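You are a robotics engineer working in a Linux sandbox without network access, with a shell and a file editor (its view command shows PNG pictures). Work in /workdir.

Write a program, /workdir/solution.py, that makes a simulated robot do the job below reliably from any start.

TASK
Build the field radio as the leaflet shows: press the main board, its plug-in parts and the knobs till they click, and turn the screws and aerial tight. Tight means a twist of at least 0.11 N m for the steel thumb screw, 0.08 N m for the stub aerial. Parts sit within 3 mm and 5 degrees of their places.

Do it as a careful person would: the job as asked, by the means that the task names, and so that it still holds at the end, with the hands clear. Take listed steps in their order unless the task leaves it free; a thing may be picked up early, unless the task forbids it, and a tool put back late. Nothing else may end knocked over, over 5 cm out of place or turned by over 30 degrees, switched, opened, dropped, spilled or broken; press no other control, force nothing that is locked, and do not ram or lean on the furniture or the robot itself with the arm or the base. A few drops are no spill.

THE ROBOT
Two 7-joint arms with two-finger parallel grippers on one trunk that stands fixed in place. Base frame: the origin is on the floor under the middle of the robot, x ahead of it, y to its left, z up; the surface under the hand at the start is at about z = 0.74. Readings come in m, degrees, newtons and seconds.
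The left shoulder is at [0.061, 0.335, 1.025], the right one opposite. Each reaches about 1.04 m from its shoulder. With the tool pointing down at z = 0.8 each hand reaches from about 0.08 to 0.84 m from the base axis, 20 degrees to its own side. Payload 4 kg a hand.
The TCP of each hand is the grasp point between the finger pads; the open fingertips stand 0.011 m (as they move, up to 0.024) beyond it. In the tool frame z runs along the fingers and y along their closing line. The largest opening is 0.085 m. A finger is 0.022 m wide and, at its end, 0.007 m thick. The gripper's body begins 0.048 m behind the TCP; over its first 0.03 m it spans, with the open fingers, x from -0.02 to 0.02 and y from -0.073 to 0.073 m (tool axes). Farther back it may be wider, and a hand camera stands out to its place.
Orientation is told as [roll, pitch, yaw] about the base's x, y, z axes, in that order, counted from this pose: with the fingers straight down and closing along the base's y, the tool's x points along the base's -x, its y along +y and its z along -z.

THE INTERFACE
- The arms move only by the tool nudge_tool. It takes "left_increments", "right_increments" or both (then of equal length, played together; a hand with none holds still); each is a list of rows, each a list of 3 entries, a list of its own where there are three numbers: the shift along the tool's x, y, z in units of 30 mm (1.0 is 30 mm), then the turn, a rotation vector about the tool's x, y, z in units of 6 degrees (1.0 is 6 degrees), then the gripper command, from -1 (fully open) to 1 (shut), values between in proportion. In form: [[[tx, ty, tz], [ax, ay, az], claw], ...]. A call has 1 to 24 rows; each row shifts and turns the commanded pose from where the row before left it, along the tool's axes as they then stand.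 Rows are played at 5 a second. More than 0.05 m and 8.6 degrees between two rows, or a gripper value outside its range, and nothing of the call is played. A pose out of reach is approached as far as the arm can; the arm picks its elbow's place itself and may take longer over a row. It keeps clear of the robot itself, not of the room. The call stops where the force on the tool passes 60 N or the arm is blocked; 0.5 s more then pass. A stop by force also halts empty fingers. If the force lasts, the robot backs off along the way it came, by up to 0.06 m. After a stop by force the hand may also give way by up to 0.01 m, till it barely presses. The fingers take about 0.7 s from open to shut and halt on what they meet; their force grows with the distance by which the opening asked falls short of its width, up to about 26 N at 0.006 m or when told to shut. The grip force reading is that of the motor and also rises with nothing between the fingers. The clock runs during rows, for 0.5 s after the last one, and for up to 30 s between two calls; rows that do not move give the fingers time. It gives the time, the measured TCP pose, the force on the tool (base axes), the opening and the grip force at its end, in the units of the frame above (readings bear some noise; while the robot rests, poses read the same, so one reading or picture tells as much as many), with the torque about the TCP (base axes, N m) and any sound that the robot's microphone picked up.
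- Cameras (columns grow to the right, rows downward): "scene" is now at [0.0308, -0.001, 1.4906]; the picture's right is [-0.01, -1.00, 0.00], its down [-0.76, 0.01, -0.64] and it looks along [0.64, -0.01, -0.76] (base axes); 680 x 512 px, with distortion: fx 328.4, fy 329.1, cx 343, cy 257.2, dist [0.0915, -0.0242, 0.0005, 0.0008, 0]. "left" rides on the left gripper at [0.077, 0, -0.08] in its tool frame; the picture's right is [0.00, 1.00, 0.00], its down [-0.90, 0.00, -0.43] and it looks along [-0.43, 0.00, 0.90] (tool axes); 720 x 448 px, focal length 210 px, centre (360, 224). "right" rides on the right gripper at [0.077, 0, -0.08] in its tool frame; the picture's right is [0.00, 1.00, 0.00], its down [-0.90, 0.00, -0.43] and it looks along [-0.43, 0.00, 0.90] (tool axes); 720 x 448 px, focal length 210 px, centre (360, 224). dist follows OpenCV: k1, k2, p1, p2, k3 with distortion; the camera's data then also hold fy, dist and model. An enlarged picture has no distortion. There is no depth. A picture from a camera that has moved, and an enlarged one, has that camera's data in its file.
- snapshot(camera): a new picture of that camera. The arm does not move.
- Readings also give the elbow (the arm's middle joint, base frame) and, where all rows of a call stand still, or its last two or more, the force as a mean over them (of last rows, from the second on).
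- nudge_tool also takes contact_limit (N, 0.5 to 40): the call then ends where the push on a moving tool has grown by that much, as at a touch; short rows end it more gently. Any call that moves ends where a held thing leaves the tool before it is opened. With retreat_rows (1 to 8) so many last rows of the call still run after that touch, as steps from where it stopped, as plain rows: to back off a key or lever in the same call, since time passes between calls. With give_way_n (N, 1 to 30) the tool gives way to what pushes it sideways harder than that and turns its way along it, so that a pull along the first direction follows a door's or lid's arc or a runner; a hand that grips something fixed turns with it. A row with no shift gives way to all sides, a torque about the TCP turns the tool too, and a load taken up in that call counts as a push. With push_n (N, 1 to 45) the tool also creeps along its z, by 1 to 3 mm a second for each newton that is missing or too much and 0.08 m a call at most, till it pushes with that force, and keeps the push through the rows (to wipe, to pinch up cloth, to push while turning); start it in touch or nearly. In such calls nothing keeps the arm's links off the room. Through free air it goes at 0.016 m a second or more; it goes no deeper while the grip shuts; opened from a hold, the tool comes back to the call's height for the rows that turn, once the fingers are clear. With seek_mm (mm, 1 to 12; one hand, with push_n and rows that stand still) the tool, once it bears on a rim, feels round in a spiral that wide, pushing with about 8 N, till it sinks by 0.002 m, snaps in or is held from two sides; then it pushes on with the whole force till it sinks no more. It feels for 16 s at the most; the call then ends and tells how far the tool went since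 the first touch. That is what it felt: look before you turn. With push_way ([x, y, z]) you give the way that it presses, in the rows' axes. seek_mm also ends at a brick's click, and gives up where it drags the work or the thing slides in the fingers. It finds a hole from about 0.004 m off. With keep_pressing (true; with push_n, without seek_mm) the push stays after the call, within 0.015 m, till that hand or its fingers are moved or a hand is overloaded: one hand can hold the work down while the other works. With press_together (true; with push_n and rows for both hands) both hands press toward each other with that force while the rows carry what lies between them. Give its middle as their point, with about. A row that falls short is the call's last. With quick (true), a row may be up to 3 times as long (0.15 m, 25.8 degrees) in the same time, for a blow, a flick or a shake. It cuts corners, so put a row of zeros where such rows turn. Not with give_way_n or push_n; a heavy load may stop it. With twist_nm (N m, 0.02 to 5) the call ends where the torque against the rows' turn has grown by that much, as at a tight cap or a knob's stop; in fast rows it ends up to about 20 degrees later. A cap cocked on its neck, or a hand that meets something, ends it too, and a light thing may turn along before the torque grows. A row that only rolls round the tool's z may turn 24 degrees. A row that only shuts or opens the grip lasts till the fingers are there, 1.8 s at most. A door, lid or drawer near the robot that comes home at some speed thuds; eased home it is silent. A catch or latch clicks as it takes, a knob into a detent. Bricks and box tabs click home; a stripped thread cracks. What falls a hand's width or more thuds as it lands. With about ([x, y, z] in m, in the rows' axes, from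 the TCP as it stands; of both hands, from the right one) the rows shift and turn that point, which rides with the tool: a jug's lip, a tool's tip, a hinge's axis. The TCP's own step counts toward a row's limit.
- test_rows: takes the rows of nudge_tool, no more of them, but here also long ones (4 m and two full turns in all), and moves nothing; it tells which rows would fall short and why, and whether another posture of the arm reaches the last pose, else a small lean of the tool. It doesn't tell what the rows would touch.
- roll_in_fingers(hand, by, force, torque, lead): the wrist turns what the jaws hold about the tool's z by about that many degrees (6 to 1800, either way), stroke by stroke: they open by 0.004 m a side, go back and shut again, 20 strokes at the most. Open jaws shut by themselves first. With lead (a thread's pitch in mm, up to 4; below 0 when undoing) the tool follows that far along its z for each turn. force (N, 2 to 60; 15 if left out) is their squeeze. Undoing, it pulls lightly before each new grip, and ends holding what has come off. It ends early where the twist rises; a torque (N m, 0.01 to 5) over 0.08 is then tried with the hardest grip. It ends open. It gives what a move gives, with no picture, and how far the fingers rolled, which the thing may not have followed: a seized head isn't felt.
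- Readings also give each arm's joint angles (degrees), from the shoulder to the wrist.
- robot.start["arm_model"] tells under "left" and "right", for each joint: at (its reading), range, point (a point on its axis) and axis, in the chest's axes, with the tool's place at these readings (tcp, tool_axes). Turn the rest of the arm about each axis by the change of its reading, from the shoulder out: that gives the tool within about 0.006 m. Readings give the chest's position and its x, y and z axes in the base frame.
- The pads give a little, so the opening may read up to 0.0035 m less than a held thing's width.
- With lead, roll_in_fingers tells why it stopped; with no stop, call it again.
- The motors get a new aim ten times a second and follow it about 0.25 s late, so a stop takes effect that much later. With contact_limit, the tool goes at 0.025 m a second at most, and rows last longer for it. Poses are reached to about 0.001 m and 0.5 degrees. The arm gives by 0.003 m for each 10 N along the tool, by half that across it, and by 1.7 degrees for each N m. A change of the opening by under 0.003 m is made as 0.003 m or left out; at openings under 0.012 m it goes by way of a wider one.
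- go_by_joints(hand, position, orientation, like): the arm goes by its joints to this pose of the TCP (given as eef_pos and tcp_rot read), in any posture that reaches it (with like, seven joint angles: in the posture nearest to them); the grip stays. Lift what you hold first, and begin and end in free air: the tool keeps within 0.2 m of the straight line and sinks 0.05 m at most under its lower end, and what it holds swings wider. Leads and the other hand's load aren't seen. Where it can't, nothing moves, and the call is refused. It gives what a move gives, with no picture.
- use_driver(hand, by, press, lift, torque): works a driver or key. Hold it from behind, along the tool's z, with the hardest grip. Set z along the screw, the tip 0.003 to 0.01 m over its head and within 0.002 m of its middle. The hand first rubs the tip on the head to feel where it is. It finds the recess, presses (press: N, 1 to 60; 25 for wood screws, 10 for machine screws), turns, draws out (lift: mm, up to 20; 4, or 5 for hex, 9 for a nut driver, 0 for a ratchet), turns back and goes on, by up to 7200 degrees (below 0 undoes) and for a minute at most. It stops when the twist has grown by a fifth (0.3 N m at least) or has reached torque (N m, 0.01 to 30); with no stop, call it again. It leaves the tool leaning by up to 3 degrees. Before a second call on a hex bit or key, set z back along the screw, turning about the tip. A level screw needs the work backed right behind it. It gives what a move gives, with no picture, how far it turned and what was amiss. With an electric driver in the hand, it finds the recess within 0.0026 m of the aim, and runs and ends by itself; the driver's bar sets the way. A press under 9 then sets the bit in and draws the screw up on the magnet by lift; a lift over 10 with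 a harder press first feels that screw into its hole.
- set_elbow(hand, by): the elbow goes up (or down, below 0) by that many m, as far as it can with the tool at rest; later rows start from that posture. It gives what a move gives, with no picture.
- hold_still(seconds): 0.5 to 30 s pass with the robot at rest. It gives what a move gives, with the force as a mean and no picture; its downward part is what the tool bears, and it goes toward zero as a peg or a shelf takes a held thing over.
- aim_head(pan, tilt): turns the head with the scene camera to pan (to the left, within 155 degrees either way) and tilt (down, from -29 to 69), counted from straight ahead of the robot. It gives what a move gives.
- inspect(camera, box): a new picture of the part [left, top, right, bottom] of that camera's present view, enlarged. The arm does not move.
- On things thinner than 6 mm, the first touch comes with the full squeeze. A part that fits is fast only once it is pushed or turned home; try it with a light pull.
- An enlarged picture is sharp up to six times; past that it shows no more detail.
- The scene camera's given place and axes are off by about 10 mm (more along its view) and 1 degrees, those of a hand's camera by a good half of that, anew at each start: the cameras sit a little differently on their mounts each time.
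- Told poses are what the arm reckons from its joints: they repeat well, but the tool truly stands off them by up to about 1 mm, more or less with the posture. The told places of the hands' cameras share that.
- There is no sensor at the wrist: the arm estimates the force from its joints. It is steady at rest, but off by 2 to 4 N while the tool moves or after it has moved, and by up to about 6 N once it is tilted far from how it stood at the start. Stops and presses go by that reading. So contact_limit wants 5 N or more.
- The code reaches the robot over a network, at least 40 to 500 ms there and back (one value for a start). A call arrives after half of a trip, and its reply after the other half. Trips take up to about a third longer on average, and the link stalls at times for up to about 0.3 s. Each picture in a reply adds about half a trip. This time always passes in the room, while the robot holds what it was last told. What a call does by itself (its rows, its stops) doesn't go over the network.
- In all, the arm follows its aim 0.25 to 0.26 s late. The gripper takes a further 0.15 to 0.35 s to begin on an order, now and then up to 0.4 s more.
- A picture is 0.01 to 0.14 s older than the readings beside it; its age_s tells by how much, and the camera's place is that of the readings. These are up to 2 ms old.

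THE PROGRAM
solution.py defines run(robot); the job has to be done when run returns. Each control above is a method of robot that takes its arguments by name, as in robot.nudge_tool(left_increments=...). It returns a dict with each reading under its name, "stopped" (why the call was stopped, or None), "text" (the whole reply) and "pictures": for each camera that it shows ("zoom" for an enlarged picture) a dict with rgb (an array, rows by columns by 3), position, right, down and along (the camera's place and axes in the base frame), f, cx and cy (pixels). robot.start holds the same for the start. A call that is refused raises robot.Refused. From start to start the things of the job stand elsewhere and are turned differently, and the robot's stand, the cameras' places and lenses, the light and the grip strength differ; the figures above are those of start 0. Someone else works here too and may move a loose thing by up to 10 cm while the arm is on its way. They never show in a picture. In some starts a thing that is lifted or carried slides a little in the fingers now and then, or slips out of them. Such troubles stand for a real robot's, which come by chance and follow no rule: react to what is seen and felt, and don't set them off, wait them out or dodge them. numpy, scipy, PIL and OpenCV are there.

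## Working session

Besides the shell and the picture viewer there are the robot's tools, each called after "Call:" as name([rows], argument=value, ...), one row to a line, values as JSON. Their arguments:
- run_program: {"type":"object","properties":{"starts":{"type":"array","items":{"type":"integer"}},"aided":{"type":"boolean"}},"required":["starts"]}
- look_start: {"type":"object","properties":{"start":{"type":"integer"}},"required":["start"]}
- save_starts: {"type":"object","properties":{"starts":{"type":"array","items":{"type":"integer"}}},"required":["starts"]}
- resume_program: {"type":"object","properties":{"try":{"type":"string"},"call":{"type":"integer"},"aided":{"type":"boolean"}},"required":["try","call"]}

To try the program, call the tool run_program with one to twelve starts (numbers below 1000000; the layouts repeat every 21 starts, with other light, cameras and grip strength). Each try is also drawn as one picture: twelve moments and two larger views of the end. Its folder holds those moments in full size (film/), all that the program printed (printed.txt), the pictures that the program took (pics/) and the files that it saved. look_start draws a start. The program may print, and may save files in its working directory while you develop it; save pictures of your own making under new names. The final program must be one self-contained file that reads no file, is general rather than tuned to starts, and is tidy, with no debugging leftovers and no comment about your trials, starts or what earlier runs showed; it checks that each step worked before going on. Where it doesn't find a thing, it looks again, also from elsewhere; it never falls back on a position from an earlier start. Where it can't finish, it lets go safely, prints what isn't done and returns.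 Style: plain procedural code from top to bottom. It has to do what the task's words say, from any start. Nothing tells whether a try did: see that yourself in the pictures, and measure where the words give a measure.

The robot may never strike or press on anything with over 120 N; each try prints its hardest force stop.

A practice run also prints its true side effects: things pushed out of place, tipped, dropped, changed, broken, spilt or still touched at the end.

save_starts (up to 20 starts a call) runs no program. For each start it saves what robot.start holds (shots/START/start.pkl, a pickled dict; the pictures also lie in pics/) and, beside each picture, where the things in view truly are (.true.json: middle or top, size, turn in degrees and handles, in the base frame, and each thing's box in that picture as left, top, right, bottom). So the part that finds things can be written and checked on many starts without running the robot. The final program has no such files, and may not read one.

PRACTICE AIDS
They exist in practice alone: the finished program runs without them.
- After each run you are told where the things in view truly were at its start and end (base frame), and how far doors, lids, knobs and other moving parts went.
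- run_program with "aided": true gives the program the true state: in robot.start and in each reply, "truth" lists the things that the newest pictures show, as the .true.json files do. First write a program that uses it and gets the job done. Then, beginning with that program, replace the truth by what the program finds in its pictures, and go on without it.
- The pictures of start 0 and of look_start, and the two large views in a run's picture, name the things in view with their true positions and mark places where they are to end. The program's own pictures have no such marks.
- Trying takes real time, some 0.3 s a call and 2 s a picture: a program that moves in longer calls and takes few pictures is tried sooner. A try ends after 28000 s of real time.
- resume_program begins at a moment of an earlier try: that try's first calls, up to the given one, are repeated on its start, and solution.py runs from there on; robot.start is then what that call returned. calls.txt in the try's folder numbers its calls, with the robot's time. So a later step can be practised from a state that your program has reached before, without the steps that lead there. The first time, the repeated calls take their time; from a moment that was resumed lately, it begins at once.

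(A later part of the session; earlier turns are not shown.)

```bash
cd /workdir && cat src/h_job.py
```

```text
# ---------------------------------------------------------------- looking closely

# The turns about their own axes that change these parts but little from above.
LOOKALIKES = {'buzzer': np.arange(0, 360, 3), 'display': np.array([0, 180]), 'tuner': np.array([0, 180])}


def round_about(point, width):
    return point + box(width, width, -width / 4, width / 4)


def blocked(job, target, sights, *but):
    """Which of these lines of sight from a target are blocked."""
    return clearance(padded(relief_of(job, *but), 5), target + sights[:, None] * np.linspace(0.1, 1, 40)[:, None]) < 0


def stereo_views(job, hand, tool, thing):
    """Two near views of a thing from different sides, with the hand turned as it is at the tool pose."""
    target = middle_of(thing)
    offsets = grid(span(100, 25), span(100, 25), (40, 60, 80, 105, 130))
    tools = pose(offsets) @ tool
    across, down, ahead = apply(inverse(tools @ MOUNT), target).T
    sights = apply(tools, MOUNT[:3, 3]) - target
    cost = (np.linalg.norm(sights, axis=1) / 80 + (angle_between(sights, Z) - 40).clip(0) / 15 + np.linalg.norm(offsets, axis=1) / 200
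            + 10 * (np.abs(across / ahead) - 0.7).clip(0) + 10 * (np.abs(down / ahead + 0.35) - 0.3).clip(0)
            + 2 * blocked(job, target, sights, thing))
    usable = np.flatnonzero(in_reach(hand, tools, 2) & (headroom(job, hand, tools) > 15))
    if len(usable) < 2:
        job['beyond'][hand].append(tool)
        raise Trouble(f'the {hand} hand finds no room to look')
    pairs = cost[usable, None] + 1.2 * cost[usable] - angle_between(sights[usable, None], sights[usable]).clip(max=28) / 6
    views = []
    for i in np.unravel_index(pairs.argmin(), pairs.shape):
        travel(job, hand, tools[usable[i]])
        views.append(picture(job, hand, round_about(target, thing['model']['size'].max() + 25)))
    return views


def stands_up(T):
    return T[2, 2] > 0.94


def look_closely(job, hand, thing, tool):
    """Measures where a loose thing lies."""
    kind, m, middle, before = thing['kind'], thing['model'], middle_of(thing), thing['pose']
    take_turn(job, hand)
    set_claw(job, hand, 85)
    views = stereo_views(job, hand, tool, thing)
    T, score = polish(views, m, [before], (3, 3, 3, 6, 6, 6))
    T, score = max((T, 1.05 * score), fit_at(job, views, kind, middle), key=lambda fit: fit[1])
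    T = refine(views, m, T, (1, 1, 1, 3, 3, 3), (0.6, 0.4))
    keep('close', views, kind=kind, T=T, score=score, before=before) #dev
    log('close', kind, round(score), round(support(views, m, T), 2), 'moved', (apply(T, m['middle']) - middle).round(1), 'tilt', angle_between(T[:3, 2], Z).round(), versus(kind, T)) #dev
    if score < 0.5 * CLEAR[kind] and support(views, m, T) < 0.6:
        job['mistaken'].append((kind, middle))
        lose(thing, middle)
        raise Trouble(f'the {kind} is not where it was')
    thing['sure'] &= np.linalg.norm(apply(T, m['middle']) - middle) < 6
    if thing['sure']:
        T = min(T @ spin(LOOKALIKES[kind]), key=lambda twin: gap(twin, before)[1])
    elif (kind == 'buzzer' or m['fold'] == ROUND) and abs(T[2, 2]) < 0.94:
        T = T @ spin(np.degrees(np.arctan2(T[2, 1], T[2, 0])))
    put(thing, T)
    update_relief(job)


def look_at_plug(job, hand, thing):
    """Finds from a low view of its plug which way round a standing part is turned."""
    kind, m, T = thing['kind'], thing['model'], thing['pose']
    ways = np.arange(0, 360, 30) if kind == 'buzzer' else np.array([-20, 0, 20, 160, 180, 200])
    sights = apply(T @ spin(ways), (1, 0, 0.5)) - T[:3, 3]
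    sights = np.vstack([sights * distance for distance in (150, 190, 240)])
    cost = np.linalg.norm(sights, axis=1) / 60 + 9 * blocked(job, T[:3, 3], sights, thing)
    view = look(job, hand, zip(T[:3, 3] + sights, cost), round_about(middle_of(thing), 30))
    thing['sure'] = True
    if view:
        T = refine([view], m, T, (1, 1, 0.5, 1, 1, 1), (1.2, 0.8, 0.5))
        view['screens'] = [(model(m['solids'][1:]), T)]
        plug, turns = model(m['solids'][:1], 0.4), LOOKALIKES[kind]
        merit = np.array([support([view], plug, T @ spin(way), 0.35) for way in turns])
        merit = np.round(merit, 6) + 0.5 * (np.roll(merit, 1) + np.roll(merit, -1)) * (len(turns) > 2)
        keep('plug', [view], kind=kind, T=T) #dev
        put(thing, thing['pose'] @ spin(turns[merit.argmax()]))
        log('plug', kind, merit[:30].round(2), 'turned by', turns[merit.argmax()], versus(kind, thing['pose'])) #dev


def measure_held(job, hand):
    """Finds how the thing sits between the fingers."""
    thing, held = job['held'][hand]
    m = thing['model']
    view = picture(job, hand, round_about(apply(tool_of(job, hand) @ held, m['middle']), m['size'].max() + 8))
    view['pose'] = inverse(view['tool']) @ view['pose']
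    poses = about(turn(np.outer(span(24, 3), Y)), (fingertip(view['opening']) - 4) * Z) @ held
    rough = best_of([view], m, poses, grid(span(3, 1), [0], span(7, 1)), 0.6, 4, 1)
    reaches = (2, 1.4, 1, 0.7, 0.5) if m['size'].max() > 100 else (1.2, 0.8, 0.5, 0.4)
    fits = np.array([refine([view], m, T, (0.6, 0.4, 1.2, 1.5, 4, 1.5), reaches) for T in [held, *rough]])
    merit = np.array([support([view], m, T, 0.4) for T in fits]) - 0.12 * (np.arange(len(fits)) > 0)
    keep('held', [view], kind=thing['kind'], T=fits[merit.argmax()], before=held, fits=fits) #dev
    log('held', thing['kind'], merit.round(2), six_of(fits[merit.argmax()] @ inverse(held), apply(held, m['middle'])), versus(thing['kind'], view['tool'] @ fits[merit.argmax()])) #dev
    job['held'][hand] = thing, fits[merit.argmax()]


def followed(job, views, m, T):
    """Where a thing stands now that stood on the mat at T; None if the views don't show it."""
    for view in views:
        if view['load']:
            blank(view, view['load'][0]['model']['solids'], view['tool'] @ view['load'][1], 4)
    spread = (1.5, 1.5, 1, 0.3, 0.3, 0.7)
    T = shift(*T[:2, 3], job['mat'][2, 3]) @ spin(rotvec_of(T)[2])
    fit = settle(views, m, best_fit(views, m, [T, refine(views, m, T, spread, (3, 2, 1.5))], spread), spread)
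    if support(views, m, fit) < 0.5:
        fit = best_fit(views, m, [fit, home_in(views, m, T, 14)[0]], spread)
    keep('followed', views, kind='bar' if m is MODELS['bar'] else 'radio', T=fit, before=T, parts=[(t['kind'], t['seat']) for t in fitted(job)]) #dev
    log('bar' if m is MODELS['bar'] else 'radio', round(support(views, m, fit), 2), six_of(fit @ inverse(T), T[:3, 3]), 'at', fit[:3, 3].round(1)) #dev
    return fit if support(views, m, fit) > 0.25 else None


def measure_base(job, base, views):
    """Finds anew where the bar stands, or the case with all that is fitted to it."""
    if base['kind'] == 'bar':
        T = followed(job, views, base['model'], base['pose'])
        if T is None:
            lose(base, middle_of(base))
            raise Trouble('the bar is not where it was')
        put(base, T)
    elif (T := followed(job, views, job['radio'], base['pose'])) is not None:
        for thing in fitted(job):
            put(thing, T @ thing['seat'])
    update_relief(job)


# ---------------------------------------------------------------- taking and putting down

def above_by(job, hand, tool):
    return tool_of(job, hand)[2, 3] - tool[2, 3]


def sink(job, hand, tool, limit):
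    """Moves over a pose and then straight down to it, ready to stop at a touch; tells how far it fell short."""
    over = shift(z=above_by(job, hand, tool) - 2) @ tool
    play(job, hand, np.concatenate([straight(tool_of(job, hand), over), straight(over, tool, 4)]), contact_limit=limit)
    return above_by(job, hand, tool)


def lower(job, hand, tool, limit):
    height = np.clip(-headroom(job, hand, tool), 20, 60)
    travel(job, hand, shift(z=height) @ tool)
    return sink(job, hand, tool, limit)


def rise(job, hand, height=40):
    play(job, hand, drawn_in(hand, straight(tool_of(job, hand), shift(z=height) @ tool_of(job, hand), 12)))


def press(job, hand, force, **options):
    """Pushes down, and tells whether something clicked; a hard push is aimed a little inward, since the arm gives outward."""
    tool = tool_of(job, hand)
    way = unit(-Z - 0.15 * (force > 12) * unit(arm_of(hand, tool) * (1, 1, 0)))
    reply = stay(job, hand, 8, push_n=force, push_way=(way @ tool[:3, :3]).tolist(), **options)
    return bool(re.search('heard:.*(snap|click)', reply['text']))


def pick_up(job, thing, seats):
    """Takes hold of a thing with a grip that serves to bring it nearer to a seat."""
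    kind, plan = thing['kind'], plan_for(job, thing, seats)
    for _ in range(4):
        hand = plan['hand']
        look_closely(job, hand, thing, plan['tool'])
        if (seat := seat_under(job, thing, seats)) is not None:
            return seat_in(job, thing, seat)
        if kind in LOOKALIKES and stands_up(thing['pose']) and not thing['sure']:
            look_at_plug(job, hand, thing)
            plan = plan_for(job, thing, seats)
            continue
        plan = plan_for(job, thing, seats, hand)
        if plan['hand'] == hand and gap(plan['tool'], tool_of(job, hand))[1] < 40:
            break
    hand, opening = plan['hand'], plan['width'] + plan['spare']
    take_turn(job, hand)
    set_claw(job, hand, opening)
    short = lower(job, hand, plan['tool'], 10)
    if short < 2:
        grip(job, hand, 0)
    log('pick', kind, hand, 'short', round(short, 1), 'width', plan['width'], round(opening_of(job, hand), 1), 'lean', lean_of(plan['tool']).round(), 'spare', plan['spare'], 'off', six_of(inverse(plan['tool']) @ tool_of(job, hand), np.zeros(3))) #dev
    if short >= 2 or abs(opening_of(job, hand) - plan['width']) > (10 if plan['rough'] else 3):
        grip(job, hand, opening)
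        rise(job, hand)
        if thing['misses']:
            job['beyond'][hand].append(plan['tool'])
        thing['misses'] += 1
        raise Trouble(f'the fingers missed the {kind}')
    thing['taken at'] = tool_of(job, hand)
    off = about(inverse(thing['taken at']) @ plan['start'] @ plan['grip'], -20 * Z)
    job['held'][hand] = thing, about(step_of(np.r_[off[:3, 3], rotvec_of(off)] * (1, 0, 1, 0, 1, 0)), 20 * Z) @ inverse(plan['grip'])
    put(thing, None)
    update_relief(job)
    rise(job, hand, 35)
    measure_held(job, hand)
    if plan['rough']:
        set_down(job, hand, plan['goal'])


def let_go(job, hand):
    thing, held = job['held'][hand]
    put(thing, tool_of(job, hand) @ held)
    job['held'][hand] = None
    update_relief(job)
    grip(job, hand, opening_of(job, hand) + TIGHT)
    rise(job, hand)


def line_up(job, hand, base, seat):
    """Holds the thing just above a seat, which is given in the frame of its base; gives the tool's pose when it is home."""
    thing, views = job['held'][hand][0], []
    m = thing['model']
    lift = 5 - clearance(padded(relief_of(job), 2), apply(base['pose'] @ seat, m['edges'][:, 0]))
    for height in (lift + 35, lift):
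        travel(job, hand, shift(z=height) @ base['pose'] @ seat @ inverse(job['held'][hand][1]))
        measure_held(job, hand)
        if thing['kind'] != 'lid':
            views.append(picture(job, hand, round_about(apply(base['pose'], seat[:3, 3]), max(100, m['size'].max() + 60))))
            measure_base(job, base, views)
    return base['pose'] @ seat @ inverse(job['held'][hand][1])


def feed_in(job, hand, home, rim):
    """Lowers the held thing into an opening whose rim would stop it that far from home; tells whether it found the way in."""
    short = sink(job, hand, shift(z=-1) @ home, 6) - 1
    log('FEED', job['held'][hand][0]['kind'], 'short', round(short, 1), 'rim', rim, 'lean', lean_of(home).round(), 'off', (tool_of(job, hand) - home)[:2, 3].round(1)) #dev
    if rim - 1.5 < short < rim + 3:
        clicked = press(job, hand, 10, seek_mm=3)
        log('SOUGHT', 'short', round(above_by(job, hand, home), 1), 'off', (tool_of(job, hand) - home)[:2, 3].round(1)) #dev
        return clicked or above_by(job, hand, home) < max(short - 1.5, rim - 0.7)
    return short < rim


def set_down(job, hand, place):
    """Puts the held thing on the mat, or a screw into the bar."""
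    thing = job['held'][hand][0]
    if thing['kind'] == 'screw' and stands_up(place):
        bar = named(job, 'bar')[0]
        if not feed_in(job, hand, line_up(job, hand, bar, inverse(bar['pose']) @ place), 9):
            rise(job, hand)
            raise Trouble('the screw did not go into the bar')
    else:
        travel(job, hand, shift(z=25) @ place @ inverse(job['held'][hand][1]))
        measure_held(job, hand)
        short = sink(job, hand, shift(z=-2) @ place @ inverse(job['held'][hand][1]), 5)
        log('set down, short', round(short - 2, 1)) #dev
    let_go(job, hand)


def put_back(job, hand):
    """Returns the held thing to where it was taken from."""
    lower(job, hand, job['held'][hand][0]['taken at'], 5)
    let_go(job, hand)


# ---------------------------------------------------------------- the leaflet's steps

# In the leaflet's order: each part's seats in the case, and how far above them the rim of its opening would stop it.
BOARD, LID = shift(*BOARD_AT, 10.3), shift(z=32)
SEATS = {'board': [BOARD],
         'processor': [BOARD @ shift(-18, 0, 2.6)], 'tuner': [BOARD @ shift(-52, 0, 2.6)], 'display': [BOARD @ shift(56, 0, 2.6)],
         'crystal': [BOARD @ shift(5, 0, 2.6)], 'buzzer': [BOARD @ shift(25, 0, 2.6)],
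         'battery': [shift(*BAY_AT, 4.2)], 'shield': [BOARD @ shift(-52, 0, 1.6)],
         'lid': [LID],
         'screw': [LID @ shift(x, y, -2) for x, y in CORNERS],
         'knob': [LID @ shift(x, y, 9.5) for x, y in SHAFTS],
         'aerial': [LID @ shift(*STUD_AT, 10)]}
RIMS = {'board': 4.5, 'battery': 6.8, 'shield': 3.9, 'lid': 4, 'screw': 8.7, 'knob': 9.5}
KEYED = ('processor', 'tuner', 'display')
SILENT = ('battery', 'lid')
PRESS_AT = {'board': (5, 0, 9.6), 'processor': (0, 3, 11), 'lid': (-5, 10, 37)}


def case_of(job):
    return named(job, 'case')[0]


def free_seats(job, kind):
    """All the poses in which a part of this kind may still be fitted."""
    taken = [thing['seat'] for thing in named(job, kind) if thing['seat'] is not None]
    seats = [seat for seat in SEATS[kind] if all(gap(seat, other)[0] > 1 for other in taken)]
    return np.concatenate([twins_of(MODELS[kind], case_of(job)['pose'] @ seat) for seat in seats])


def on_show(job):
    """The fitted things that the lid doesn't hide."""
    closed = any(thing['kind'] == 'lid' for thing in fitted(job))
    return [thing for thing in fitted(job) if not closed or thing['kind'] in ('case', 'lid', 'screw', 'knob', 'aerial')]


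def update_radio(job):
    job['radio'] = model([carried(s, thing['seat']) for thing in on_show(job) for s in thing['model']['solids']], 2)
    update_relief(job)


def seat_in(job, thing, seat):
    thing['seat'] = seat
    put(thing, case_of(job)['pose'] @ seat)
    update_radio(job)


def seat_under(job, thing, seats):
    """That one of the seats, in the case's frame, in which a thing stands already; or None."""
    seat = seats[apart({**thing['model'], 'fold': 1}, thing['pose'], seats).argmin()]
    x, y, z = apply(inverse(seat), thing['pose'][:3, 3])
    if np.hypot(x, y) < 2 and z < (7.5 if thing['kind'] in TORQUES else 2) and gap(seat, thing['pose'])[1] < 12:
        return inverse(case_of(job)['pose']) @ seat


def unseat(job, thing):
    lose(thing, middle_of(thing))
    update_radio(job)
    raise Trouble(f"the {thing['kind']} is not in its place")


def sits_right(job, views, thing):
    """Whether the views show a fitted thing all the way down in its seat."""
    m, screens = thing['model'], [(other['model'], other['pose']) for other in on_show(job) if other is not thing]
    views = [{**view, 'screens': screens} for view in views]
    fits = [refine(views, m, shift(z=z) @ thing['pose'], (0.6, 0.6, 1, 2, 2, 2), (1, 0.7, 0.5)) for z in (0, 2.5, 5, 7.5)]
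    merit = np.array([support(views, m, T) for T in fits]) - (0, 0.05, 0.05, 0.05)
    log('sits', thing['kind'], merit.round(2), six_of(fits[merit.argmax()] @ inverse(thing['pose']), middle_of(thing)), versus(thing['kind'], thing['pose'])) #dev
    return merit.max() > 0.3 and apart(m, thing['pose'], fits[merit.argmax()]) < 2


def confirm(job, hand, thing):
    views = [picture(job, hand, round_about(middle_of(thing), max(100, thing['model']['size'].max() + 30)))]
    measure_base(job, case_of(job), views)
    thing['fast'] = sits_right(job, views, thing)


def review(job):
    """Looks the radio over from two sides; what doesn't seem to sit right will be pressed or turned again."""
    case = case_of(job)
    middle, points = case['pose'][:3, 3], apply(case['pose'], box(230, 130, 0, 60))
    hand = 'left' if middle[1] > 0 else 'right'
    views = [look(job, hand, [(middle + (-back, side * away, 210), 0) for back in (60, 120) for away in (60, 110)], points) for side in (-1, 1)]
    views = [view for view in views if view]
    if views:
        measure_base(job, case, views)
        hidden = ['case'] + ['tuner'] * bool(named(job, 'shield')[0]['fast'])
        for thing in on_show(job):
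            thing['fast'] &= thing['kind'] in hidden or sits_right(job, views, thing)


def turn_tight(job, hand, thing):
    """Rolls a screw or the aerial in the fingers till the twist is reached, and leaves it."""
    kind, (middle, _, width, _) = thing['kind'], PINCHES[thing['kind']][0]
    for _ in range(9):
        text = call(job, 'roll_in_fingers', hand=hand, by=540, torque=TORQUES[kind], lead=1.0)['text']
        tight = 'rose to the torque' in text
        log('ROLLED', kind, 'axis off', (apply(tool_of(job, hand), (fingertip(width) - 5) * Z) - apply(thing['pose'], middle)).round(1), 'lean', lean_of(tool_of(job, hand)).round(1)) #dev
        tight = tight or DEV.get('quick', lambda job, thing: False)(job, thing) #dev
        if tight or 'nothing' in text:
            break
        set_claw(job, hand, width + ROOMY)
        move(job, hand, pose(apply(thing['pose'], middle), tool_of(job, hand)[:3, :3]) @ shift(z=5 - fingertip(width)), contact_limit=10)
    grip(job, hand, 85 if kind == 'aerial' else width + ROOMY)
    rise(job, hand, 80 if kind == 'aerial' else 40)
    if not tight:
        unseat(job, thing)


def insert(job, hand, goal):
    """Fits the held thing into its seat."""
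    thing, case = job['held'][hand][0], case_of(job)
    kind, seat = thing['kind'], inverse(case['pose']) @ goal
    home = line_up(job, hand, case, seat)
    checkpoint(job, 'lined up ' + kind) #dev
    if not feed_in(job, hand, home, RIMS.get(kind, 7)):
        rise(job, hand)
        thing['misses'] += 1
        thing['sure'] = kind in KEYED[1:]
        if kind in KEYED[1:]:
            job['held'][hand] = thing, job['held'][hand][1] @ spin(180)
        if thing['misses'] % 2 == 0:
            job['beyond'][hand] += [home] * (thing['misses'] > 2)
            raise Trouble(f'the {kind} did not go in')
        return
    if kind in TORQUES:
        press(job, hand, 5)
        log('PRESSED', kind, 'short', round(above_by(job, hand, home), 1)) #dev
        job['held'][hand] = None
        seat_in(job, thing, seat)
        turn_tight(job, hand, thing)
        return confirm(job, hand, thing)
    for force in (12,) if kind in SILENT else (20, 28):
        clicked = press(job, hand, force)
        log('PRESSED', kind, force, clicked, 'short', round(above_by(job, hand, home), 1)) #dev
        if clicked:
            break
    home = (clicked or kind in SILENT) and above_by(job, hand, home) < 2
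    let_go(job, hand)
    seat_in(job, thing, seat)
    if home:
        confirm(job, hand, thing)


def handiest(job, tools, extra):
    """Of these tool poses, leaned at need, the one that either hand takes most easily."""
    options = [(hand, leaned(hand, tools)) for hand in HANDS]
    costs = np.array([strain(job, hand, poses) + lean_of(poses) / 4 + extra(poses) for hand, poses in options])
    h, i = np.unravel_index(costs.argmin(), costs.shape)
    if not np.isfinite(costs[h, i]):
        raise Trouble('no hand gets there')
    return HANDS[h], options[h][1][i]


def come_over(job, hand, tool, opening):
    """Brings the empty hand above a pose at the radio and looks; gives that pose as the radio now stands."""
    case = case_of(job)
    local = inverse(case['pose']) @ tool
    take_turn(job, hand)
    set_claw(job, hand, opening)
    travel(job, hand, shift(z=45) @ tool)
    measure_base(job, case, [picture(job, hand, round_about(apply(tool, 24 * Z), 110))])
    return case['pose'] @ local


def secure(job, thing):
    """Turns a fitted thing tight once more, or presses it home with the fingertips and feels how high it stands."""
    kind, upright = thing['kind'], spin(np.arange(0, 360, 15)) @ DOWN
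    if kind in TORQUES:
        middle, _, width, _ = PINCHES[kind][0]
        hand, tool = handiest(job, pose(apply(thing['pose'], middle)) @ upright @ shift(z=5 - fingertip(width)), lambda poses: 0)
        tool = come_over(job, hand, tool, 85 if kind == 'aerial' else width + ROOMY)
        if sink(job, hand, tool, 10) > 4:
            rise(job, hand)
            unseat(job, thing)
        turn_tight(job, hand, thing)
    else:
        tips, top = gripper_points(0)[0], apply(thing['pose'], PRESS_AT.get(kind, thing['model']['size'] * Z))
        relief = relief_of(job)
        hand, tool = handiest(job, pose(top) @ upright @ shift(z=-fingertip(0)), lambda poses: -clearance(padded(relief, 1), apply(poses, tips)))
        tool = come_over(job, hand, shift(z=-clearance(relief, apply(tool, tips))) @ tool, 0)
        if sink(job, hand, shift(z=-4) @ tool, 6) > 1:
            press(job, hand, 15 if kind in SILENT else 34)
        height = above_by(job, hand, tool)
        log('FELT', kind, round(height, 1), versus(kind, thing['pose'])) #dev
        rise(job, hand)
        if not -3 < height < 2:
            unseat(job, thing)
    thing['fast'] = True


def work_left(job):
    """The kinds of part, in the leaflet's order, that are not all fast yet."""
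    return [kind for kind in SEATS if sum(thing['fast'] for thing in named(job, kind)) < len(SEATS[kind])]


def hand_with(job, thing):
    return next((hand for hand in HANDS if job['held'][hand] and job['held'][hand][0] is thing), None)


def advance(job, kind):
    """Does the next bit of work on the parts of one kind."""
    things = [thing for thing in named(job, kind) if not thing['fast'] and (thing['pose'] is not None or hand_with(job, thing))]
    if kind == 'screw' and missing(job, 'bar') and not any(job['held'].values()):
        return search(job, 'bar')
    if not things:
        return search(job, kind)
    thing = min(things, key=lambda thing: (not hand_with(job, thing), thing['seat'] is None, thing['troubles'], 'taken at' not in thing))
    job['at work'], hand = thing, hand_with(job, thing)
    if thing['seat'] is not None:
        secure(job, thing)
    elif hand:
        plan = plan_for(job, thing, free_seats(job, kind), hand)
        (insert if plan['seated'] else set_down)(job, hand, plan['goal'])
    else:
        pick_up(job, thing, free_seats(job, kind))
    if thing['fast']:
        job['beyond'] = {hand: [] for hand in HANDS}
        if kind in ('shield', 'aerial') and kind not in job['reviewed']:
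            job['reviewed'].append(kind)
            review(job)


def free_hands(job):
    for hand in HANDS:
        if job['held'][hand]:
            put_back(job, hand)


def attempt(step, job, *arguments):
    """Tells whether a step went through."""
    try:
        step(job, *arguments)
    except Trouble as trouble:
        print(f'Trouble: {trouble}.')
        log('TROUBLE', trouble) #dev
        update_relief(job)
        return False
    return True


def run(robot):
    job = new_job(robot)
    if any(attempt(survey, job) for _ in range(3)):
        build(job)
    finish(job)


def build(job):
    steps = dict.fromkeys(SEATS, 0)
    while (kinds := work_left(job)) and steps[kinds[0]] < 20 + 10 * len(SEATS[kinds[0]]):
        steps[kinds[0]] += 1
        checkpoint(job, kinds[0]) #dev
        if not attempt(advance, job, kinds[0]):
            if job['at work']:
                job['at work']['troubles'] += 1
            attempt(free_hands, job)


def finish(job):
    attempt(free_hands, job)
    for hand in HANDS:
        attempt(park, job, hand)
    print(f"Not done: {', '.join(work_left(job))}." if work_left(job) else 'The radio is built.')
```

```bash
cd /workdir && cat src/g_plan.py
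```

```text
# ---------------------------------------------------------------- planning how to take a thing to its place

# Where each thing may be pinched: the middle, the closing line, the width, and how poor a hold that is.
PINCHES = {
    'board': [((5, 0, 6), Y, 17.7, 0)],
    'lid': [((-5, 10, 30), Y, 12.2, 0)],
    'display': [((0, 0, 13), Y, 22, 0), ((0, 0, 13), X, 34, 0), ((0, 0, 7.8), Y, 28, 1.5), ((0, 0, 7.8), X, 38, 1.5)],
    'processor': [((0, -12, 13), X, 18, 0.3), ((0, 0, 7.8), Y, 40, 1), ((0, 0, 7.8), X, 24, 1)],
    'tuner': [((0, 0, 12.5), Y, 18, 0), ((0, 0, 12.5), X, 14.7, 0), ((0, 0, 7.8), Y, 30, 1.5), ((0, 0, 7.8), X, 21, 1.5)],
    'crystal': [((0, 0, 11.5), Y, 21, 0), ((0, 0, 11.5), X, 13, 0), ((0, 0, 8), Z, 16, 2)],
    'buzzer': [((0, 0, 12.3), apply(spin(way), Y), 15, 0) for way in (0, 30, 60)] + [((0, 0, 9), Y, 15, 0.7)],
    'battery': [((0, 0, 12), Y, 48, 0), ((0, 0, 12), X, 26, 0), ((0, 0, 9), Z, 18, 0.5)],
    'shield': [((0, 0, 13), Y, 40, 0), ((0, 0, 13), X, 30, 0)],
    'screw': [((0, 0, 20), Y, 20, 0)],
    'knob': [((0, 0, 8), Y, 22.3, 0)],
    'aerial': [((0, 0, 37), Y, 14, 0)]}
STEEPEST = {'screw': 12, 'aerial': 12, 'lid': 12, 'board': 22, 'buzzer': 25}
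TORQUES = {'screw': 0.16, 'aerial': 0.12}
TIGHT, ROOMY = 7, 14
REGRIP = 4.0


def grips_by(m, pinches):
    """Tool poses in a thing's frame that pinch it cleanly, with their widths and costs."""
    points = np.vstack([m['edges'][:, 0], m['corners']])
    pitches = np.r_[np.arange(0, 360, 10), 175, 185]
    across, depth = grid((-5, -2.5, 0, 2.5, 5), (2, 3.5, 5, 8)).T
    grips, widths, costs = [], [], []
    for middle, line, width, cost in pinches:
        tip = fingertip(width)
        frames = (pose(middle) @ swing(Y, line) @ turn(np.outer(pitches, Y)))[:, None] @ spin([0, 180])
        for frame in frames.reshape(-1, 4, 4):
            tools = frame @ pose(np.c_[across, 0 * depth, depth - tip])
            x, y, z = np.moveaxis(apply(inverse(tools), points), -1, 0)
            clean = ~np.any((np.abs(x) < 12) & (z < tip + 0.8) & (np.abs(y) > width / 2 + 0.4) | (z < -45), 1)
            grips.extend(tools[clean])
            widths.extend([width] * clean.sum())
            costs.extend((cost + 0.4 * (across / 5) ** 2 + 5 / depth ** 2)[clean])
    return np.array(grips), np.array(widths), np.array(costs)


@functools.cache
def grips_of(kind):
    return grips_by(MODELS[kind], PINCHES[kind])


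def twins_of(m, T):
    return T @ spin(np.arange(m['fold']) * 360 / m['fold'])


def ways_to_rest(kind):
    """The directions of a thing's frame that point up when it lies at rest."""
    if kind in UPRIGHT:
        return Z[None]
    if kind in ('screw', 'aerial', 'knob', 'buzzer'):
        return np.array([X, -X, Z, -Z][:{'screw': 2, 'aerial': 3}.get(kind, 4)])
    m = MODELS[kind]
    planes = planes_of(ConvexHull(m['corners']))
    steady = np.ones(len(planes), bool)
    for weight in m['faces'][:, 0].mean(0) + np.r_[np.eye(3), -np.eye(3)] * 1.5:
        feet = weight - (planes @ np.r_[weight, 1])[:, None] * planes[:, :3]
        steady &= depth_in(planes, feet) > -0.01
    return -planes[steady | (kind == 'crystal') & (np.abs(planes[:, :2]).max(1) > 0.999), :3]


def free_spots(job, thing):
    """Places along the mat with room for a thing and the fingers round it."""
    level, relief = job['mat'][2, 3], relief_of(job, thing)
    radius = np.linalg.norm(thing['model']['size'][:2]) / 2
    room = cv2.distanceTransform(np.uint8(relief < level + 1), cv2.DIST_L2, 5)
    bare = cv2.distanceTransform(np.uint8((relief > level - 1) & job['bare mat']), cv2.DIST_L2, 5) > radius + 10
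    merit = np.where(bare, room.clip(max=radius + 60), 0) - 0.1 * np.abs(np.arange(PLAN_SIZE[0]) + PLAN_CORNER[0] - 600)[:, None]
    spots = []
    for first in range(0, PLAN_SIZE[1], 125):
        band = merit[:, first:first + 125]
        cell = np.add(np.unravel_index(band.argmax(), band.shape), (0, first))
        if bare[tuple(cell)] and room[tuple(cell)] > radius + 12:
            spots.append(np.r_[PLAN_CORNER + cell, level])
    return np.reshape(spots, (-1, 3))


def laid_out(job, thing, ups):
    """The poses of a thing on the free spots, with one of these directions of its frame pointing up."""
    m = thing['model']
    lying = (spin(np.arange(0, 360, 30))[:, None] @ swing(ups, Z) @ pose(-m['middle'])).reshape(-1, 4, 4)
    lying = pose(-np.outer(apply(lying, m['corners'])[..., 2].min(1), Z)) @ lying
    return (pose(free_spots(job, thing))[:, None] @ lying).reshape(-1, 4, 4)


def resting_places(job, thing):
    """Poses on the mat, or for screws in the bar, where a thing can be put down for a new grip."""
    m, relief = thing['model'], relief_of(job, thing)
    places = [laid_out(job, thing, ways_to_rest(thing['kind']))]
    for bar in [other for other in standing(job) if other['kind'] == 'bar' and thing['kind'] == 'screw']:
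        holes = [bar['pose'] @ shift(x, 0, 3) for x in BAR_HOLES]
        places += [twins_of(m, T) for T in holes if relief[cells_of(apply(T, rod(22, 0, 0)))].max() < T[2, 3] + 10]
    return np.concatenate(places)


def leaned(hand, tools):
    """Tool poses tipped about their fingertips toward the shoulder, as far as the arm's length demands."""
    for _ in range(3):
        arm = arm_of(hand, shift(z=25) @ tools)
        angle = np.degrees((np.linalg.norm(arm, axis=-1) - REACH + 2).clip(0) / WRIST)
        tools = about(turn(unit(np.cross(tools[..., :3, 2], arm)) * angle[..., None]), apply(tools, 20 * Z)) @ tools
    return tools


def askew(kind, grips, leeway):
    """How ill these grips serve to press or turn a thing home."""
    tilt = angle_between(grips[:, :3, 2], -Z)
    cost = np.where(tilt < STEEPEST.get(kind, 60) + leeway, (tilt / 32) ** 2, np.inf)
    if kind in TORQUES:
        x, _, z = apply(inverse(grips), PINCHES[kind][0][0]).T
        cost += 0.4 * tilt + 0.5 * x ** 2 + 0.2 * np.abs(z - 19)
    return cost


def strain(job, hand, tools):
    """How awkward these tool poses are for an arm; infinite where it can't take them."""
    lean = lean_of(tools)
    cost = (lean / 32) ** 2 + (roll_of(hand, tools) / 150) ** 4 + 0.3 * ~in_reach(hand, tools, 15)
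    cost[(lean > 61) | ~in_reach(hand, tools) | ~in_reach(hand, shift(z=25) @ tools)] = np.inf
    for T in job['beyond'][hand]:
        alike = np.sum(tools[:, :3, :3] * T[:3, :3], (1, 2)) > 2.85
        cost[alike & (np.linalg.norm(tools[:, :3, 3] - T[:3, 3], axis=1) < 120)] = np.inf
    return cost


def picking(job, hand, tools):
    """Tool poses for a pick, leaned at need, and their costs."""
    tipped = leaned(hand, tools)
    angle = angle_between(tipped[:, :3, 2], tools[:, :3, 2])
    return tipped, strain(job, hand, tipped) + np.where(angle < 20, 0.4 * angle, np.inf)


def room_round(job, thing):
    """The relief without a thing, padded by several margins, and the thing's own."""
    relief = relief_of(job, thing)
    room = {by: padded(relief, by) for by in range(4)}
    room['own'] = np.zeros_like(relief)
    if thing['pose'] is not None:
        np.maximum.at(room['own'], *thing['imprint'])
    return room


def crowding(room, tools, widths, descending):
    """0 where the fingers have room to spare at these poses, more the less they have, infinite where they don't fit."""
    def clear(i, *checks):
        for relief, part, spare, margin in checks:
            i = i.copy()
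            for width in np.unique(widths[i]):
                j = i & (widths == width)
                i[j] = clearance(room[relief], apply(tools[j], gripper_points(width + spare)[part])) > margin
        return i

    fits = clear(np.ones(len(tools), bool), (0, 0, 0, 0.3), (0, 0, TIGHT, 0.3), (1, 1, TIGHT, 0))
    safe = clear(fits, (1, 0, 0, 0.8), (1, 0, TIGHT, 0.8), (3, 1, TIGHT, 1.5))
    roomy = clear(safe, (2, 0, ROOMY, 1.3), (3, 1, ROOMY, 3), *[('own', 0, ROOMY, 0.5)] * int(descending))
    fits = roomy | clear(fits & ~roomy, *[('own', 0, TIGHT, 0.5)] * int(descending))
    return np.select([roomy, safe & fits, fits], [0, 1, 5], np.inf)


def cheapest_route(table, costs, starts, seats):
    """The (station, hand, grip) entries along the cheapest way from a start to a seat, and its cost."""
    onward = np.where(seats, 0, np.inf).astype(np.float32)
    rests = ~(starts | seats)
    for _ in range(4 if rests.any() else 1):
        finish = (table[~starts] + onward[~starts, None, None]).min(0) + costs
        onward[rests] = REGRIP + (table[rests] + finish).min((1, 2), initial=np.inf)
    total = table[starts] + finish
    station, hand, grip = np.unravel_index(total.argmin(), total.shape)
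    route = [(station, hand, grip)]
    while np.isfinite(total.min()) and len(route) < 10:
        station = (table[:, hand, grip] + onward).argmin()
        route.append((station, hand, grip))
        if seats[station]:
            break
        hand, grip = np.unravel_index((table[station] + finish).argmin(), finish.shape)
        route.append((station, hand, grip))
    return route, total.min()


def plan_by(job, thing, room, rests, seats, hand):
    """The best first move of a way from where a thing is to one of the seats, resting on the way at need."""
    kind = thing['kind']
    grips, widths, costs = grips_of(kind)
    holding = thing['pose'] is None
    if holding:
        count = len(grips) * (len(rests) > 0)
        grips = np.concatenate([inverse(job['held'][hand][1])[None], grips[:count]])
        widths, costs = np.r_[round(opening_of(job, hand)), widths[:count]], np.r_[0, costs[:count]]
    first = pose()[None] if holding else twins_of(thing['model'], thing['pose'])
    stations = np.concatenate([first, rests, seats])
    order = np.arange(len(stations))
    is_start, is_seat = order < len(first), order >= len(first) + len(rests)
    seating = askew(kind, grips, 8 * (holding & (np.arange(len(grips)) == 0)))
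    table = np.full((len(stations), 2, len(grips)), np.inf, np.float32)
    s, g = np.nonzero((stations[:, 2, :3] @ grips[:, :3, 2].T < -0.48) & (~is_seat[:, None] | np.isfinite(seating)))
    picks = is_start[s]
    detour = gap(stations, tool_of(job, hand) if holding else first[0])[0] + gap(stations, seats[0])[0]
    for h, name in enumerate(HANDS):
        tools = stations[s] @ grips[g]
        cost = strain(job, name, tools) + np.where(is_seat[s], seating[g], detour[s] / 1500)
        tipped, cost[picks] = picking(job, name, tools[picks])
        if hand:
            cost[picks] += gap(tipped, tool_of(job, name))[1].clip(max=90) / 90 if name == hand else 2
        table[s, h, g] = cost
    checked = np.zeros(table.shape, bool)
    if holding:
        table[is_seat, :, 0] *= 0.5
        table[:, :, 0][:, 1 - HANDS.index(hand)] = table[0] = np.inf
        table[0, HANDS.index(hand), 0] = 0
        checked[0] = True
    while True:
        route, cost = cheapest_route(table, costs, is_start, is_seat)
        if not np.isfinite(cost):
            return {'cost': np.inf}
        if all(checked[entry] for entry in route):
            break
        for s, h, g in route:
            if not checked[s, h, g]:
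                alike = np.sum(grips[:, :3, :3] * grips[g, :3, :3], (1, 2)) > 2.85
                g = np.flatnonzero(alike & ~checked[s, h] & np.isfinite(table[s, h]))
                tools = leaned(HANDS[h], stations[s] @ grips[g]) if is_start[s] else stations[s] @ grips[g]
                table[s, h, g] += crowding(room, tools, widths[g], is_start[s])
                checked[s, h, g] = True
    (start, h, g), (end, _, _) = route[:2]
    tool = leaned(HANDS[h], stations[start] @ grips[g])
    log('route', kind, round(float(cost), 1), [(HANDS[h], stations[s, :3, 3].round().tolist(), round(float(lean_of(stations[s] @ grips[g])))) for s, h, g in route]) #dev
    return {'cost': cost, 'hand': HANDS[h], 'tool': tool, 'grip': grips[g], 'width': widths[g],
            'start': stations[start], 'goal': stations[end], 'seated': is_seat[end], 'rough': False}


def plan_roughly(job, thing, room, hand):
    """A level pinch across the whole of a hemmed-in thing, which serves only to move it to a free spot."""
    corners, T, pinches = thing['model']['corners'], thing['pose'], []
    for line in apply(inverse(pose(axes=T[:3, :3])) @ spin(np.arange(0, 180, 12)), Y):
        along = corners @ line
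        near, far = corners[along < along.min() + 1].mean(0), corners[along > along.max() - 1].mean(0)
        pinches.append(((near + far) / 2, line, round(np.ptp(along)), (angle_between(far - near, line) / 10) ** 2))
    grips, widths, costs = grips_by(thing['model'], [pinch for pinch in pinches if pinch[2] < 70])
    places, plans = laid_out(job, thing, T[2:3, :3]), [{'cost': np.inf}]
    for name in HANDS * (len(places) > 0):
        tools, cost = picking(job, name, T @ grips)
        cost += costs + 2 * (name != hand)
        i = np.argsort(cost)[:min(3000, np.isfinite(cost).sum())]
        cost[i] += crowding(room, tools[i], widths[i], True)
        for g in i[np.argsort(cost[i])[:1]]:
            onward = strain(job, name, places @ grips[g]) + crowding(room, places @ grips[g], np.full(len(places), widths[g]), False)
            plans.append({'cost': cost[g] + onward.min(), 'hand': name, 'tool': tools[g], 'grip': grips[g], 'width': widths[g],
                          'start': T, 'goal': places[onward.argmin()], 'seated': False, 'rough': True})
    log('route', thing['kind'], 'ROUGH', [(round(p['cost'], 1), p.get('width')) for p in plans], [(plan['hand'], plan['goal'][:3, 3].round().tolist(), round(float(lean_of(plan['tool'])))) for plan in plans[1:]]) #dev
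    return min(plans, key=lambda plan: plan['cost'])


def plan_for(job, thing, seats, hand=None):
    """How to go on with a thing that lies loose or is held by the hand."""
    room = room_round(job, thing)
    plan = plan_by(job, thing, room, np.zeros((0, 4, 4)), seats, hand)
    if plan['cost'] > REGRIP + 4:
        plan = plan_by(job, thing, room, resting_places(job, thing), seats, hand)
    if not np.isfinite(plan['cost']) and thing['pose'] is not None:
        plan = plan_roughly(job, thing, room, hand)
    if not np.isfinite(plan['cost']):
        job['beyond'] = {name: [] for name in HANDS}
        raise Trouble(f"there is no way to bring the {thing['kind']} to its place")
    plan['spare'] = TIGHT if crowding(room, plan['tool'][None], plan['width'][None], True)[0] else ROOMY
    return plan
```

```bash
cd /workdir && cat src/e_robot.py
```

```text
# ---------------------------------------------------------------- the arms

HANDS = ('left', 'right')
DOWN = turn((0, 180, 0))
SIDE = {'left': 1, 'right': -1}
SHOULDER = {'left': np.array([60, 330, 1025]), 'right': np.array([60, -330, 1025])}
UPPER_ARM, FOREARM, WRIST = 420.8, 314.3, 309.5
REACH = 730
PARKED = {'left': np.array([400, 520, 1020]), 'right': np.array([400, -520, 1020])}
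MOUNT = shift(77, 0, -80) @ turn((0, -25.48, 0)) @ spin(90)


class Trouble(Exception):
    """A step did not work out; it may be tried again."""


def call(job, name, **arguments):
    try:
        reply = getattr(job['robot'], name)(**arguments)
    except job['robot'].Refused as refusal:
        raise Trouble(f'{name} was refused: {refusal}') from None
    trace(job, name, arguments, reply) #dev
    if 'left_eef_pos' in reply:
        take_readings(job, reply)
    return reply


def take_readings(job, reply):
    job['now'] = reply
    for hand in HANDS:
        axes = Rotation.from_euler('xyz', reply[f'{hand}_tcp_rot'], degrees=True).as_matrix()
        job['tool'][hand] = pose(1000 * np.array(reply[f'{hand}_eef_pos']), axes) @ DOWN


def tool_of(job, hand):
    return job['tool'][hand]


def joints_of(job, hand):
    return job['now'][f'{hand}_joint angles']


def opening_of(job, hand):
    return 1000 * job['now'][f'{hand}_gripper_width']


def force_of(job, hand):
    return np.array(job['now'][f'{hand}_contact_force'])


def lean_of(T):
    """How far the tool is tilted from pointing down."""
    return angle_between(T[..., :3, 2], -Z)


def arm_of(hand, T):
    """From the shoulder to the middle of the wrist."""
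    return T[..., :3, 3] - WRIST * T[..., :3, 2] - SHOULDER[hand]


def forearm_of(hand, T):
    """With the elbow up: the way the forearm points, and the way its underside faces."""
    arm = arm_of(hand, T)
    length = np.linalg.norm(arm, axis=-1, keepdims=True)
    slope = np.arccos(np.clip((length ** 2 + FOREARM ** 2 - UPPER_ARM ** 2) / (2 * length * FOREARM), -1, 1))
    ahead = unit(arm)
    up = unit(Z - ahead * ahead[..., 2:])
    return np.cos(slope) * ahead - np.sin(slope) * up, -np.sin(slope) * ahead - np.cos(slope) * up


def roll_of(hand, T):
    """About what the last joint reads at a tool pose."""
    forearm = forearm_of(hand, T)[0]
    across, along = np.sum(forearm * T[..., :3, 1], -1), np.sum(forearm * T[..., :3, 0], -1)
    return -SIDE[hand] * np.degrees(np.arctan2(across, along))


def in_reach(hand, T, spare=0.0):
    """Whether the arm gets to a pose without overstretching and without its wrist flipping over."""
    arm, (forearm, underside), pointing = arm_of(hand, T), forearm_of(hand, T), T[..., :3, 2]
    return ((np.linalg.norm(arm, axis=-1) < REACH - spare) & (arm[..., 0] > 150) & (np.abs(roll_of(hand, T)) < 152)
            & (angle_between(forearm, pointing) < 108) & (angle_between(underside, pointing) < 76))


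def drawn_in(hand, T):
    """Poses moved toward the shoulder where they are out of reach."""
    arm = arm_of(hand, T)
    excess = np.linalg.norm(arm[..., :2], axis=-1) - np.sqrt(REACH ** 2 - arm[..., 2] ** 2)
    return pose(-unit(arm * (1, 1, 0)) * excess.clip(0)[..., None]) @ T


def straight(A, B, step=48.0, angle=8.4):
    """Evenly spaced poses from A (left out) to B."""
    distance, turned = gap(A, B)
    count = max(1, int(np.ceil(max(distance / step, turned / angle))))
    s = np.arange(1, count + 1)[:, None] / count
    return pose(A[:3, 3] + s * (B[:3, 3] - A[:3, 3]), (A @ turn(s * rotvec_of(inverse(A) @ B)))[:, :3, :3])


def rows_of(job, hand, path):
    poses = np.concatenate([[tool_of(job, hand)], path])
    steps = inverse(poses[:-1]) @ poses[1:]
    return [[(move / 30).tolist(), (rotvec / 6).tolist(), job['claw'][hand]]
            for move, rotvec in zip(steps[:, :3, 3], rotvec_of(steps))]


def check_hold(job, hand):
    if job['held'][hand] and ('left the tool' in str(job['now']['stopped']) or opening_of(job, hand) < 3):
        (thing, held), job['held'][hand] = job['held'][hand], None
        lose(thing, apply(tool_of(job, hand) @ held, thing['model']['middle']))
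        raise Trouble(f"the {thing['kind']} slipped out of the fingers")


def play(job, hand, path, **options):
    rows = rows_of(job, hand, path)
    for i in range(0, len(rows), 24):
        reply = call(job, 'nudge_tool', **{f'{hand}_increments': rows[i:i + 24]}, **options)
        check_hold(job, hand)
        if reply['stopped']:
            break
    return reply


def move(job, hand, B, step=48.0, **options):
    return play(job, hand, straight(tool_of(job, hand), B, step), **options)


def stay(job, hand, rows=1, **options):
    return play(job, hand, [tool_of(job, hand)] * rows, **options)


def set_claw(job, hand, opening):
    job['claw'][hand] = float(np.clip(1 - opening / 42.5, -1, 1))


def grip(job, hand, opening):
    set_claw(job, hand, opening)
    return stay(job, hand)


def feasible(job, hand, path):
    picks = np.unique(np.linspace(0, len(path) - 1, 24).round().astype(int))
    return 'every row' in call(job, 'test_rows', **{f'{hand}_increments': rows_of(job, hand, path[picks])})['text']


def crossings(job, hand, A, B):
    """Ways from A to B that move the wrist in a line, one for each sense of turning; the likelier comes first."""
    tilts = [rotvec_of(swing(-Z, T[:3, 2])) for T in (A, B)]
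    yaws = [rotvec_of(turn(-tilt) @ T @ DOWN)[2] for tilt, T in zip(tilts, (A, B))]
    short = wrapped(yaws[1] - yaws[0])
    ways = []
    for sweep in (short, short - np.copysign(360, short)):
        s = np.linspace(0, 1, 61)[:, None]
        axes = (turn(tilts[0] + s * (tilts[1] - tilts[0])) @ spin(yaws[0] + s[:, 0] * sweep) @ DOWN)[:, :3, :3]
        wrists = [apply(T, -WRIST * Z) for T in (A, B)]
        position = wrists[0] + s * (wrists[1] - wrists[0]) + WRIST * axes[:, :, 2]
        position[:, 2] = A[2, 3] + s[:, 0] * (B[2, 3] - A[2, 3])
        way = pose(position, axes)
        rolls = np.unwrap(roll_of(hand, way), period=360)
        ways.append((abs(rolls[-1] - rolls[0] + joints_of(job, hand)[6]), way))
    return [way for _, way in sorted(ways, key=lambda item: item[0])]


def headroom(job, hand, tools):
    """How far the hand and its load stay above everything at these poses."""
    points = np.vstack([p[::3] for p in gripper_points(round(max(opening_of(job, hand), 42.5 * (1 - job['claw'][hand]))))])
    if job['held'][hand]:
        thing, held = job['held'][hand]
        points = np.vstack([points, apply(held, thing['model']['edges'][::5, 0])])
    return clearance(job['padded relief'], apply(tools, points))


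def lifted_clear(job, hand, way):
    """A way raised so that the hand and its load pass over everything."""
    heights = way[:, 2, 3] + np.maximum(0, 15 - headroom(job, hand, way))
    heights = np.minimum(np.maximum.accumulate(heights), np.maximum.accumulate(heights[::-1])[::-1])
    raised = way.copy()
    raised[:, 2, 3] = heights
    return np.concatenate([straight(way[0], raised[0], 4), raised[1:], straight(raised[-1], way[-1], 4)])


def paced(A, path):
    """As few poses of a path as the limits of a row allow."""
    poses = np.concatenate([[A], path])
    distance, angle = gap(poses[:-1], poses[1:])
    bends = angle_between(*(np.diff(poses[i:len(poses) - 1 + i, :3, 3], axis=0) + 1e-6 for i in (0, 1)))
    corners = np.r_[(bends > 35) & (np.minimum(distance[:-1], distance[1:]) > 1), True]
    kept, last = [], A
    for i, T in enumerate(path):
        if corners[i] or np.any(np.greater(gap(last, path[i + 1]), (48, 8.4))):
            kept.extend(straight(last, T))
            last = T
    return np.array(kept)


def travel(job, hand, B):
    """Takes the tool to a pose, over whatever lies between."""
    B = drawn_in(hand, B)
    for _ in range(3):
        A = tool_of(job, hand)
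        for way in crossings(job, hand, A, B) * (joints_of(job, hand)[5] > 0):
            path = paced(A, drawn_in(hand, lifted_clear(job, hand, way)))
            if len(path) < 4 or feasible(job, hand, path):
                play(job, hand, path)
                break
        else:
            change_posture(job, hand, B)
        if np.all(np.less(gap(tool_of(job, hand), B), (15, 3))):
            return raise_elbow(job, hand)
    job['beyond'][hand].append(B)
    raise Trouble(f'the {hand} arm did not get where it should')


def raise_elbow(job, hand):
    T = tool_of(job, hand)
    sag = (apply(T, -WRIST * Z) - FOREARM * forearm_of(hand, T)[0])[2] - 1000 * job['now'][f'{hand}_elbow'][2]
    if sag > 30:
        call(job, 'set_elbow', hand=hand, by=float(sag - 10) / 1000)
        check_hold(job, hand)


def change_posture(job, hand, B):
    """Goes by the joints, well above the bench, where rows alone cannot."""
    A, above = drawn_in(hand, np.array([shift(z=max(0, 960 - T[2, 3])) @ T for T in (tool_of(job, hand), B)]))
    move(job, hand, A)
    call(job, 'go_by_joints', hand=hand, position=(above[:3, 3] / 1000).tolist(),
         orientation=Rotation.from_matrix((above @ DOWN)[:3, :3]).as_euler('xyz', degrees=True).tolist(),
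         like=[*job['robot'].start[f'{hand}_joint angles'][:6], float(roll_of(hand, above))])
    check_hold(job, hand)


def park(job, hand):
    if np.linalg.norm(tool_of(job, hand)[:3, 3] - PARKED[hand]) > 30:
        poses = pose(PARKED[hand]) @ spin(np.arange(0, 360, 10)) @ DOWN
        travel(job, hand, poses[np.abs(roll_of(hand, poses) - np.clip(joints_of(job, hand)[6], -90, 90)).argmin()])


def take_turn(job, hand):
    """Gets the other arm out of the way."""
    park(job, HANDS[1 - HANDS.index(hand)])


# ---------------------------------------------------------------- the hand cameras

def camera_pose(picture):
    u, _, vt = np.linalg.svd(np.stack([picture['right'], picture['down'], picture['along']], 1))
    return pose(1000 * np.array(picture['position']), u @ vt)


def wide_view(job, hand, T):
    """The geometry of the hand camera's whole picture with the tool at T."""
    lens = job['lens'][hand]
    return {'pose': T @ MOUNT @ lens['error'], 'f': lens['f'], 'centre': lens['centre']}


def view_of(job, hand, shot, point):
    """A picture of what lies round a point, made ready for searching and fitting.

    The camera's told place gives the tool's pose more steadily than a move's reply does, but for a constant offset.
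    """
    lens, tool = job['lens'][hand], camera_pose(shot) @ inverse(MOUNT)
    lens['offsets'].append(tool[:3, 3] - tool_of(job, hand)[:3, 3])
    job['tool'][hand] = tool = pose(-np.median(lens['offsets'], axis=0)) @ tool
    view = {'hand': hand, 'tool': tool, 'pose': tool @ MOUNT @ lens['error'], 'f': shot['f'], 'cast': lens['cast'],
            'centre': np.array([shot['cx'], shot['cy']]) - 0.5, 'rgb': shot['rgb'], 'opening': opening_of(job, hand),
            'image': cv2.GaussianBlur(shot['rgb'].astype(np.float32), (0, 0), 0.8), 'load': job['held'][hand]}
    view['scale'] = scale_at(view, point)
    view['around'] = surroundings(view['rgb'], view['scale'])
    mask_fingers(view)
    return view


def mask_fingers(view):
    view['mask'] = np.zeros(view['rgb'].shape[:2], np.uint8)
    blank(view, pad_solids(view['opening']) + finger_solids(view['opening']), view['tool'], view['f'] / 120)


def picture(job, hand, points):
    """A view enlarged as far as it can be with all these points in it."""
    size = job['lens'][hand]['size']
    uv = project(wide_view(job, hand, tool_of(job, hand)), points)
    half = size / 2 * np.clip((np.ptp(uv, axis=0) / size).max(), 1 / 6, 1)
    middle = np.clip((uv.min(0) + uv.max(0)) / 2, half, size - half)
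    corners = [int(c) for c in np.r_[middle - half, middle + half].round()]
    return view_of(job, hand, call(job, 'inspect', camera=hand, box=corners)['pictures']['zoom'], points.mean(0))


TILTS = [np.zeros(3)] + [tilt * apply(spin(way), X) for tilt in (15, 30, 45, 60) for way in range(0, 360, 45)]
ATTITUDES = np.array([turn(tilt) @ spin(yaw) @ DOWN for tilt in TILTS for yaw in range(0, 360, 30)])


def look_pose(job, hand, eye, points, roll):
    """The handiest tool pose that puts the camera at the eye and shows the points ahead of the fingers, and its cost."""
    T = pose(eye - apply(ATTITUDES, MOUNT[:3, 3])) @ ATTITUDES
    seen = apply(inverse(T @ MOUNT), points)
    across, down = np.moveaxis(seen[..., :2] / np.maximum(seen[..., 2:], 1), -1, 0)
    shown = (np.abs(across).max(1) < 1.3) & (down.min(1) > -1.0) & (down.max(1) < 0.45)
    cost = np.abs(roll_of(hand, T) - roll) / 60 + lean_of(T) / 40 + 2 * np.hypot(across.mean(1), down.mean(1))
    hand_points = np.vstack([p[::3] for p in gripper_points(85)])
    for i in sorted(np.flatnonzero(shown & in_reach(hand, T, 3)), key=cost.__getitem__):
        if clearance(job['padded relief'], apply(T[i], hand_points)) > 15:
            return T[i], cost[i]
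    return None, np.inf


def look(job, hand, eyes, points, roll=None):
    """A view of the points from the best of the (eye, cost) pairs, or None where the hand gets to none."""
    roll = joints_of(job, hand)[6] if roll is None else roll
    options = [(*look_pose(job, hand, eye, points, roll), extra) for eye, extra in eyes]
    T = min(options, key=lambda option: option[1] + option[2])[0]
    if T is None:
        return None
    take_turn(job, hand)
    set_claw(job, hand, 85)
    travel(job, hand, T)
    return picture(job, hand, points)


def new_job(robot):
    job = {'robot': robot, 'tool': {}, 'claw': dict.fromkeys(HANDS, -1.0), 'held': dict.fromkeys(HANDS), 'lens': {},
           'beyond': {hand: [] for hand in HANDS}, 'things': [], 'mistaken': [], 'searches': 0, 'reviewed': [], 'at work': None,
           'ground': np.full(PLAN_SIZE, TABLE + 140, np.float32)}
    take_readings(job, robot.start)
    update_relief(job)
    for hand in HANDS:
        first = robot.start['pictures'][hand]
        job['lens'][hand] = {'error': pose(), 'offsets': [], 'f': first['f'], 'centre': np.array([first['cx'], first['cy']]),
                             'size': np.array(first['rgb'].shape[1::-1]), 'cast': mat_tint(first['rgb'])}
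    return job
```

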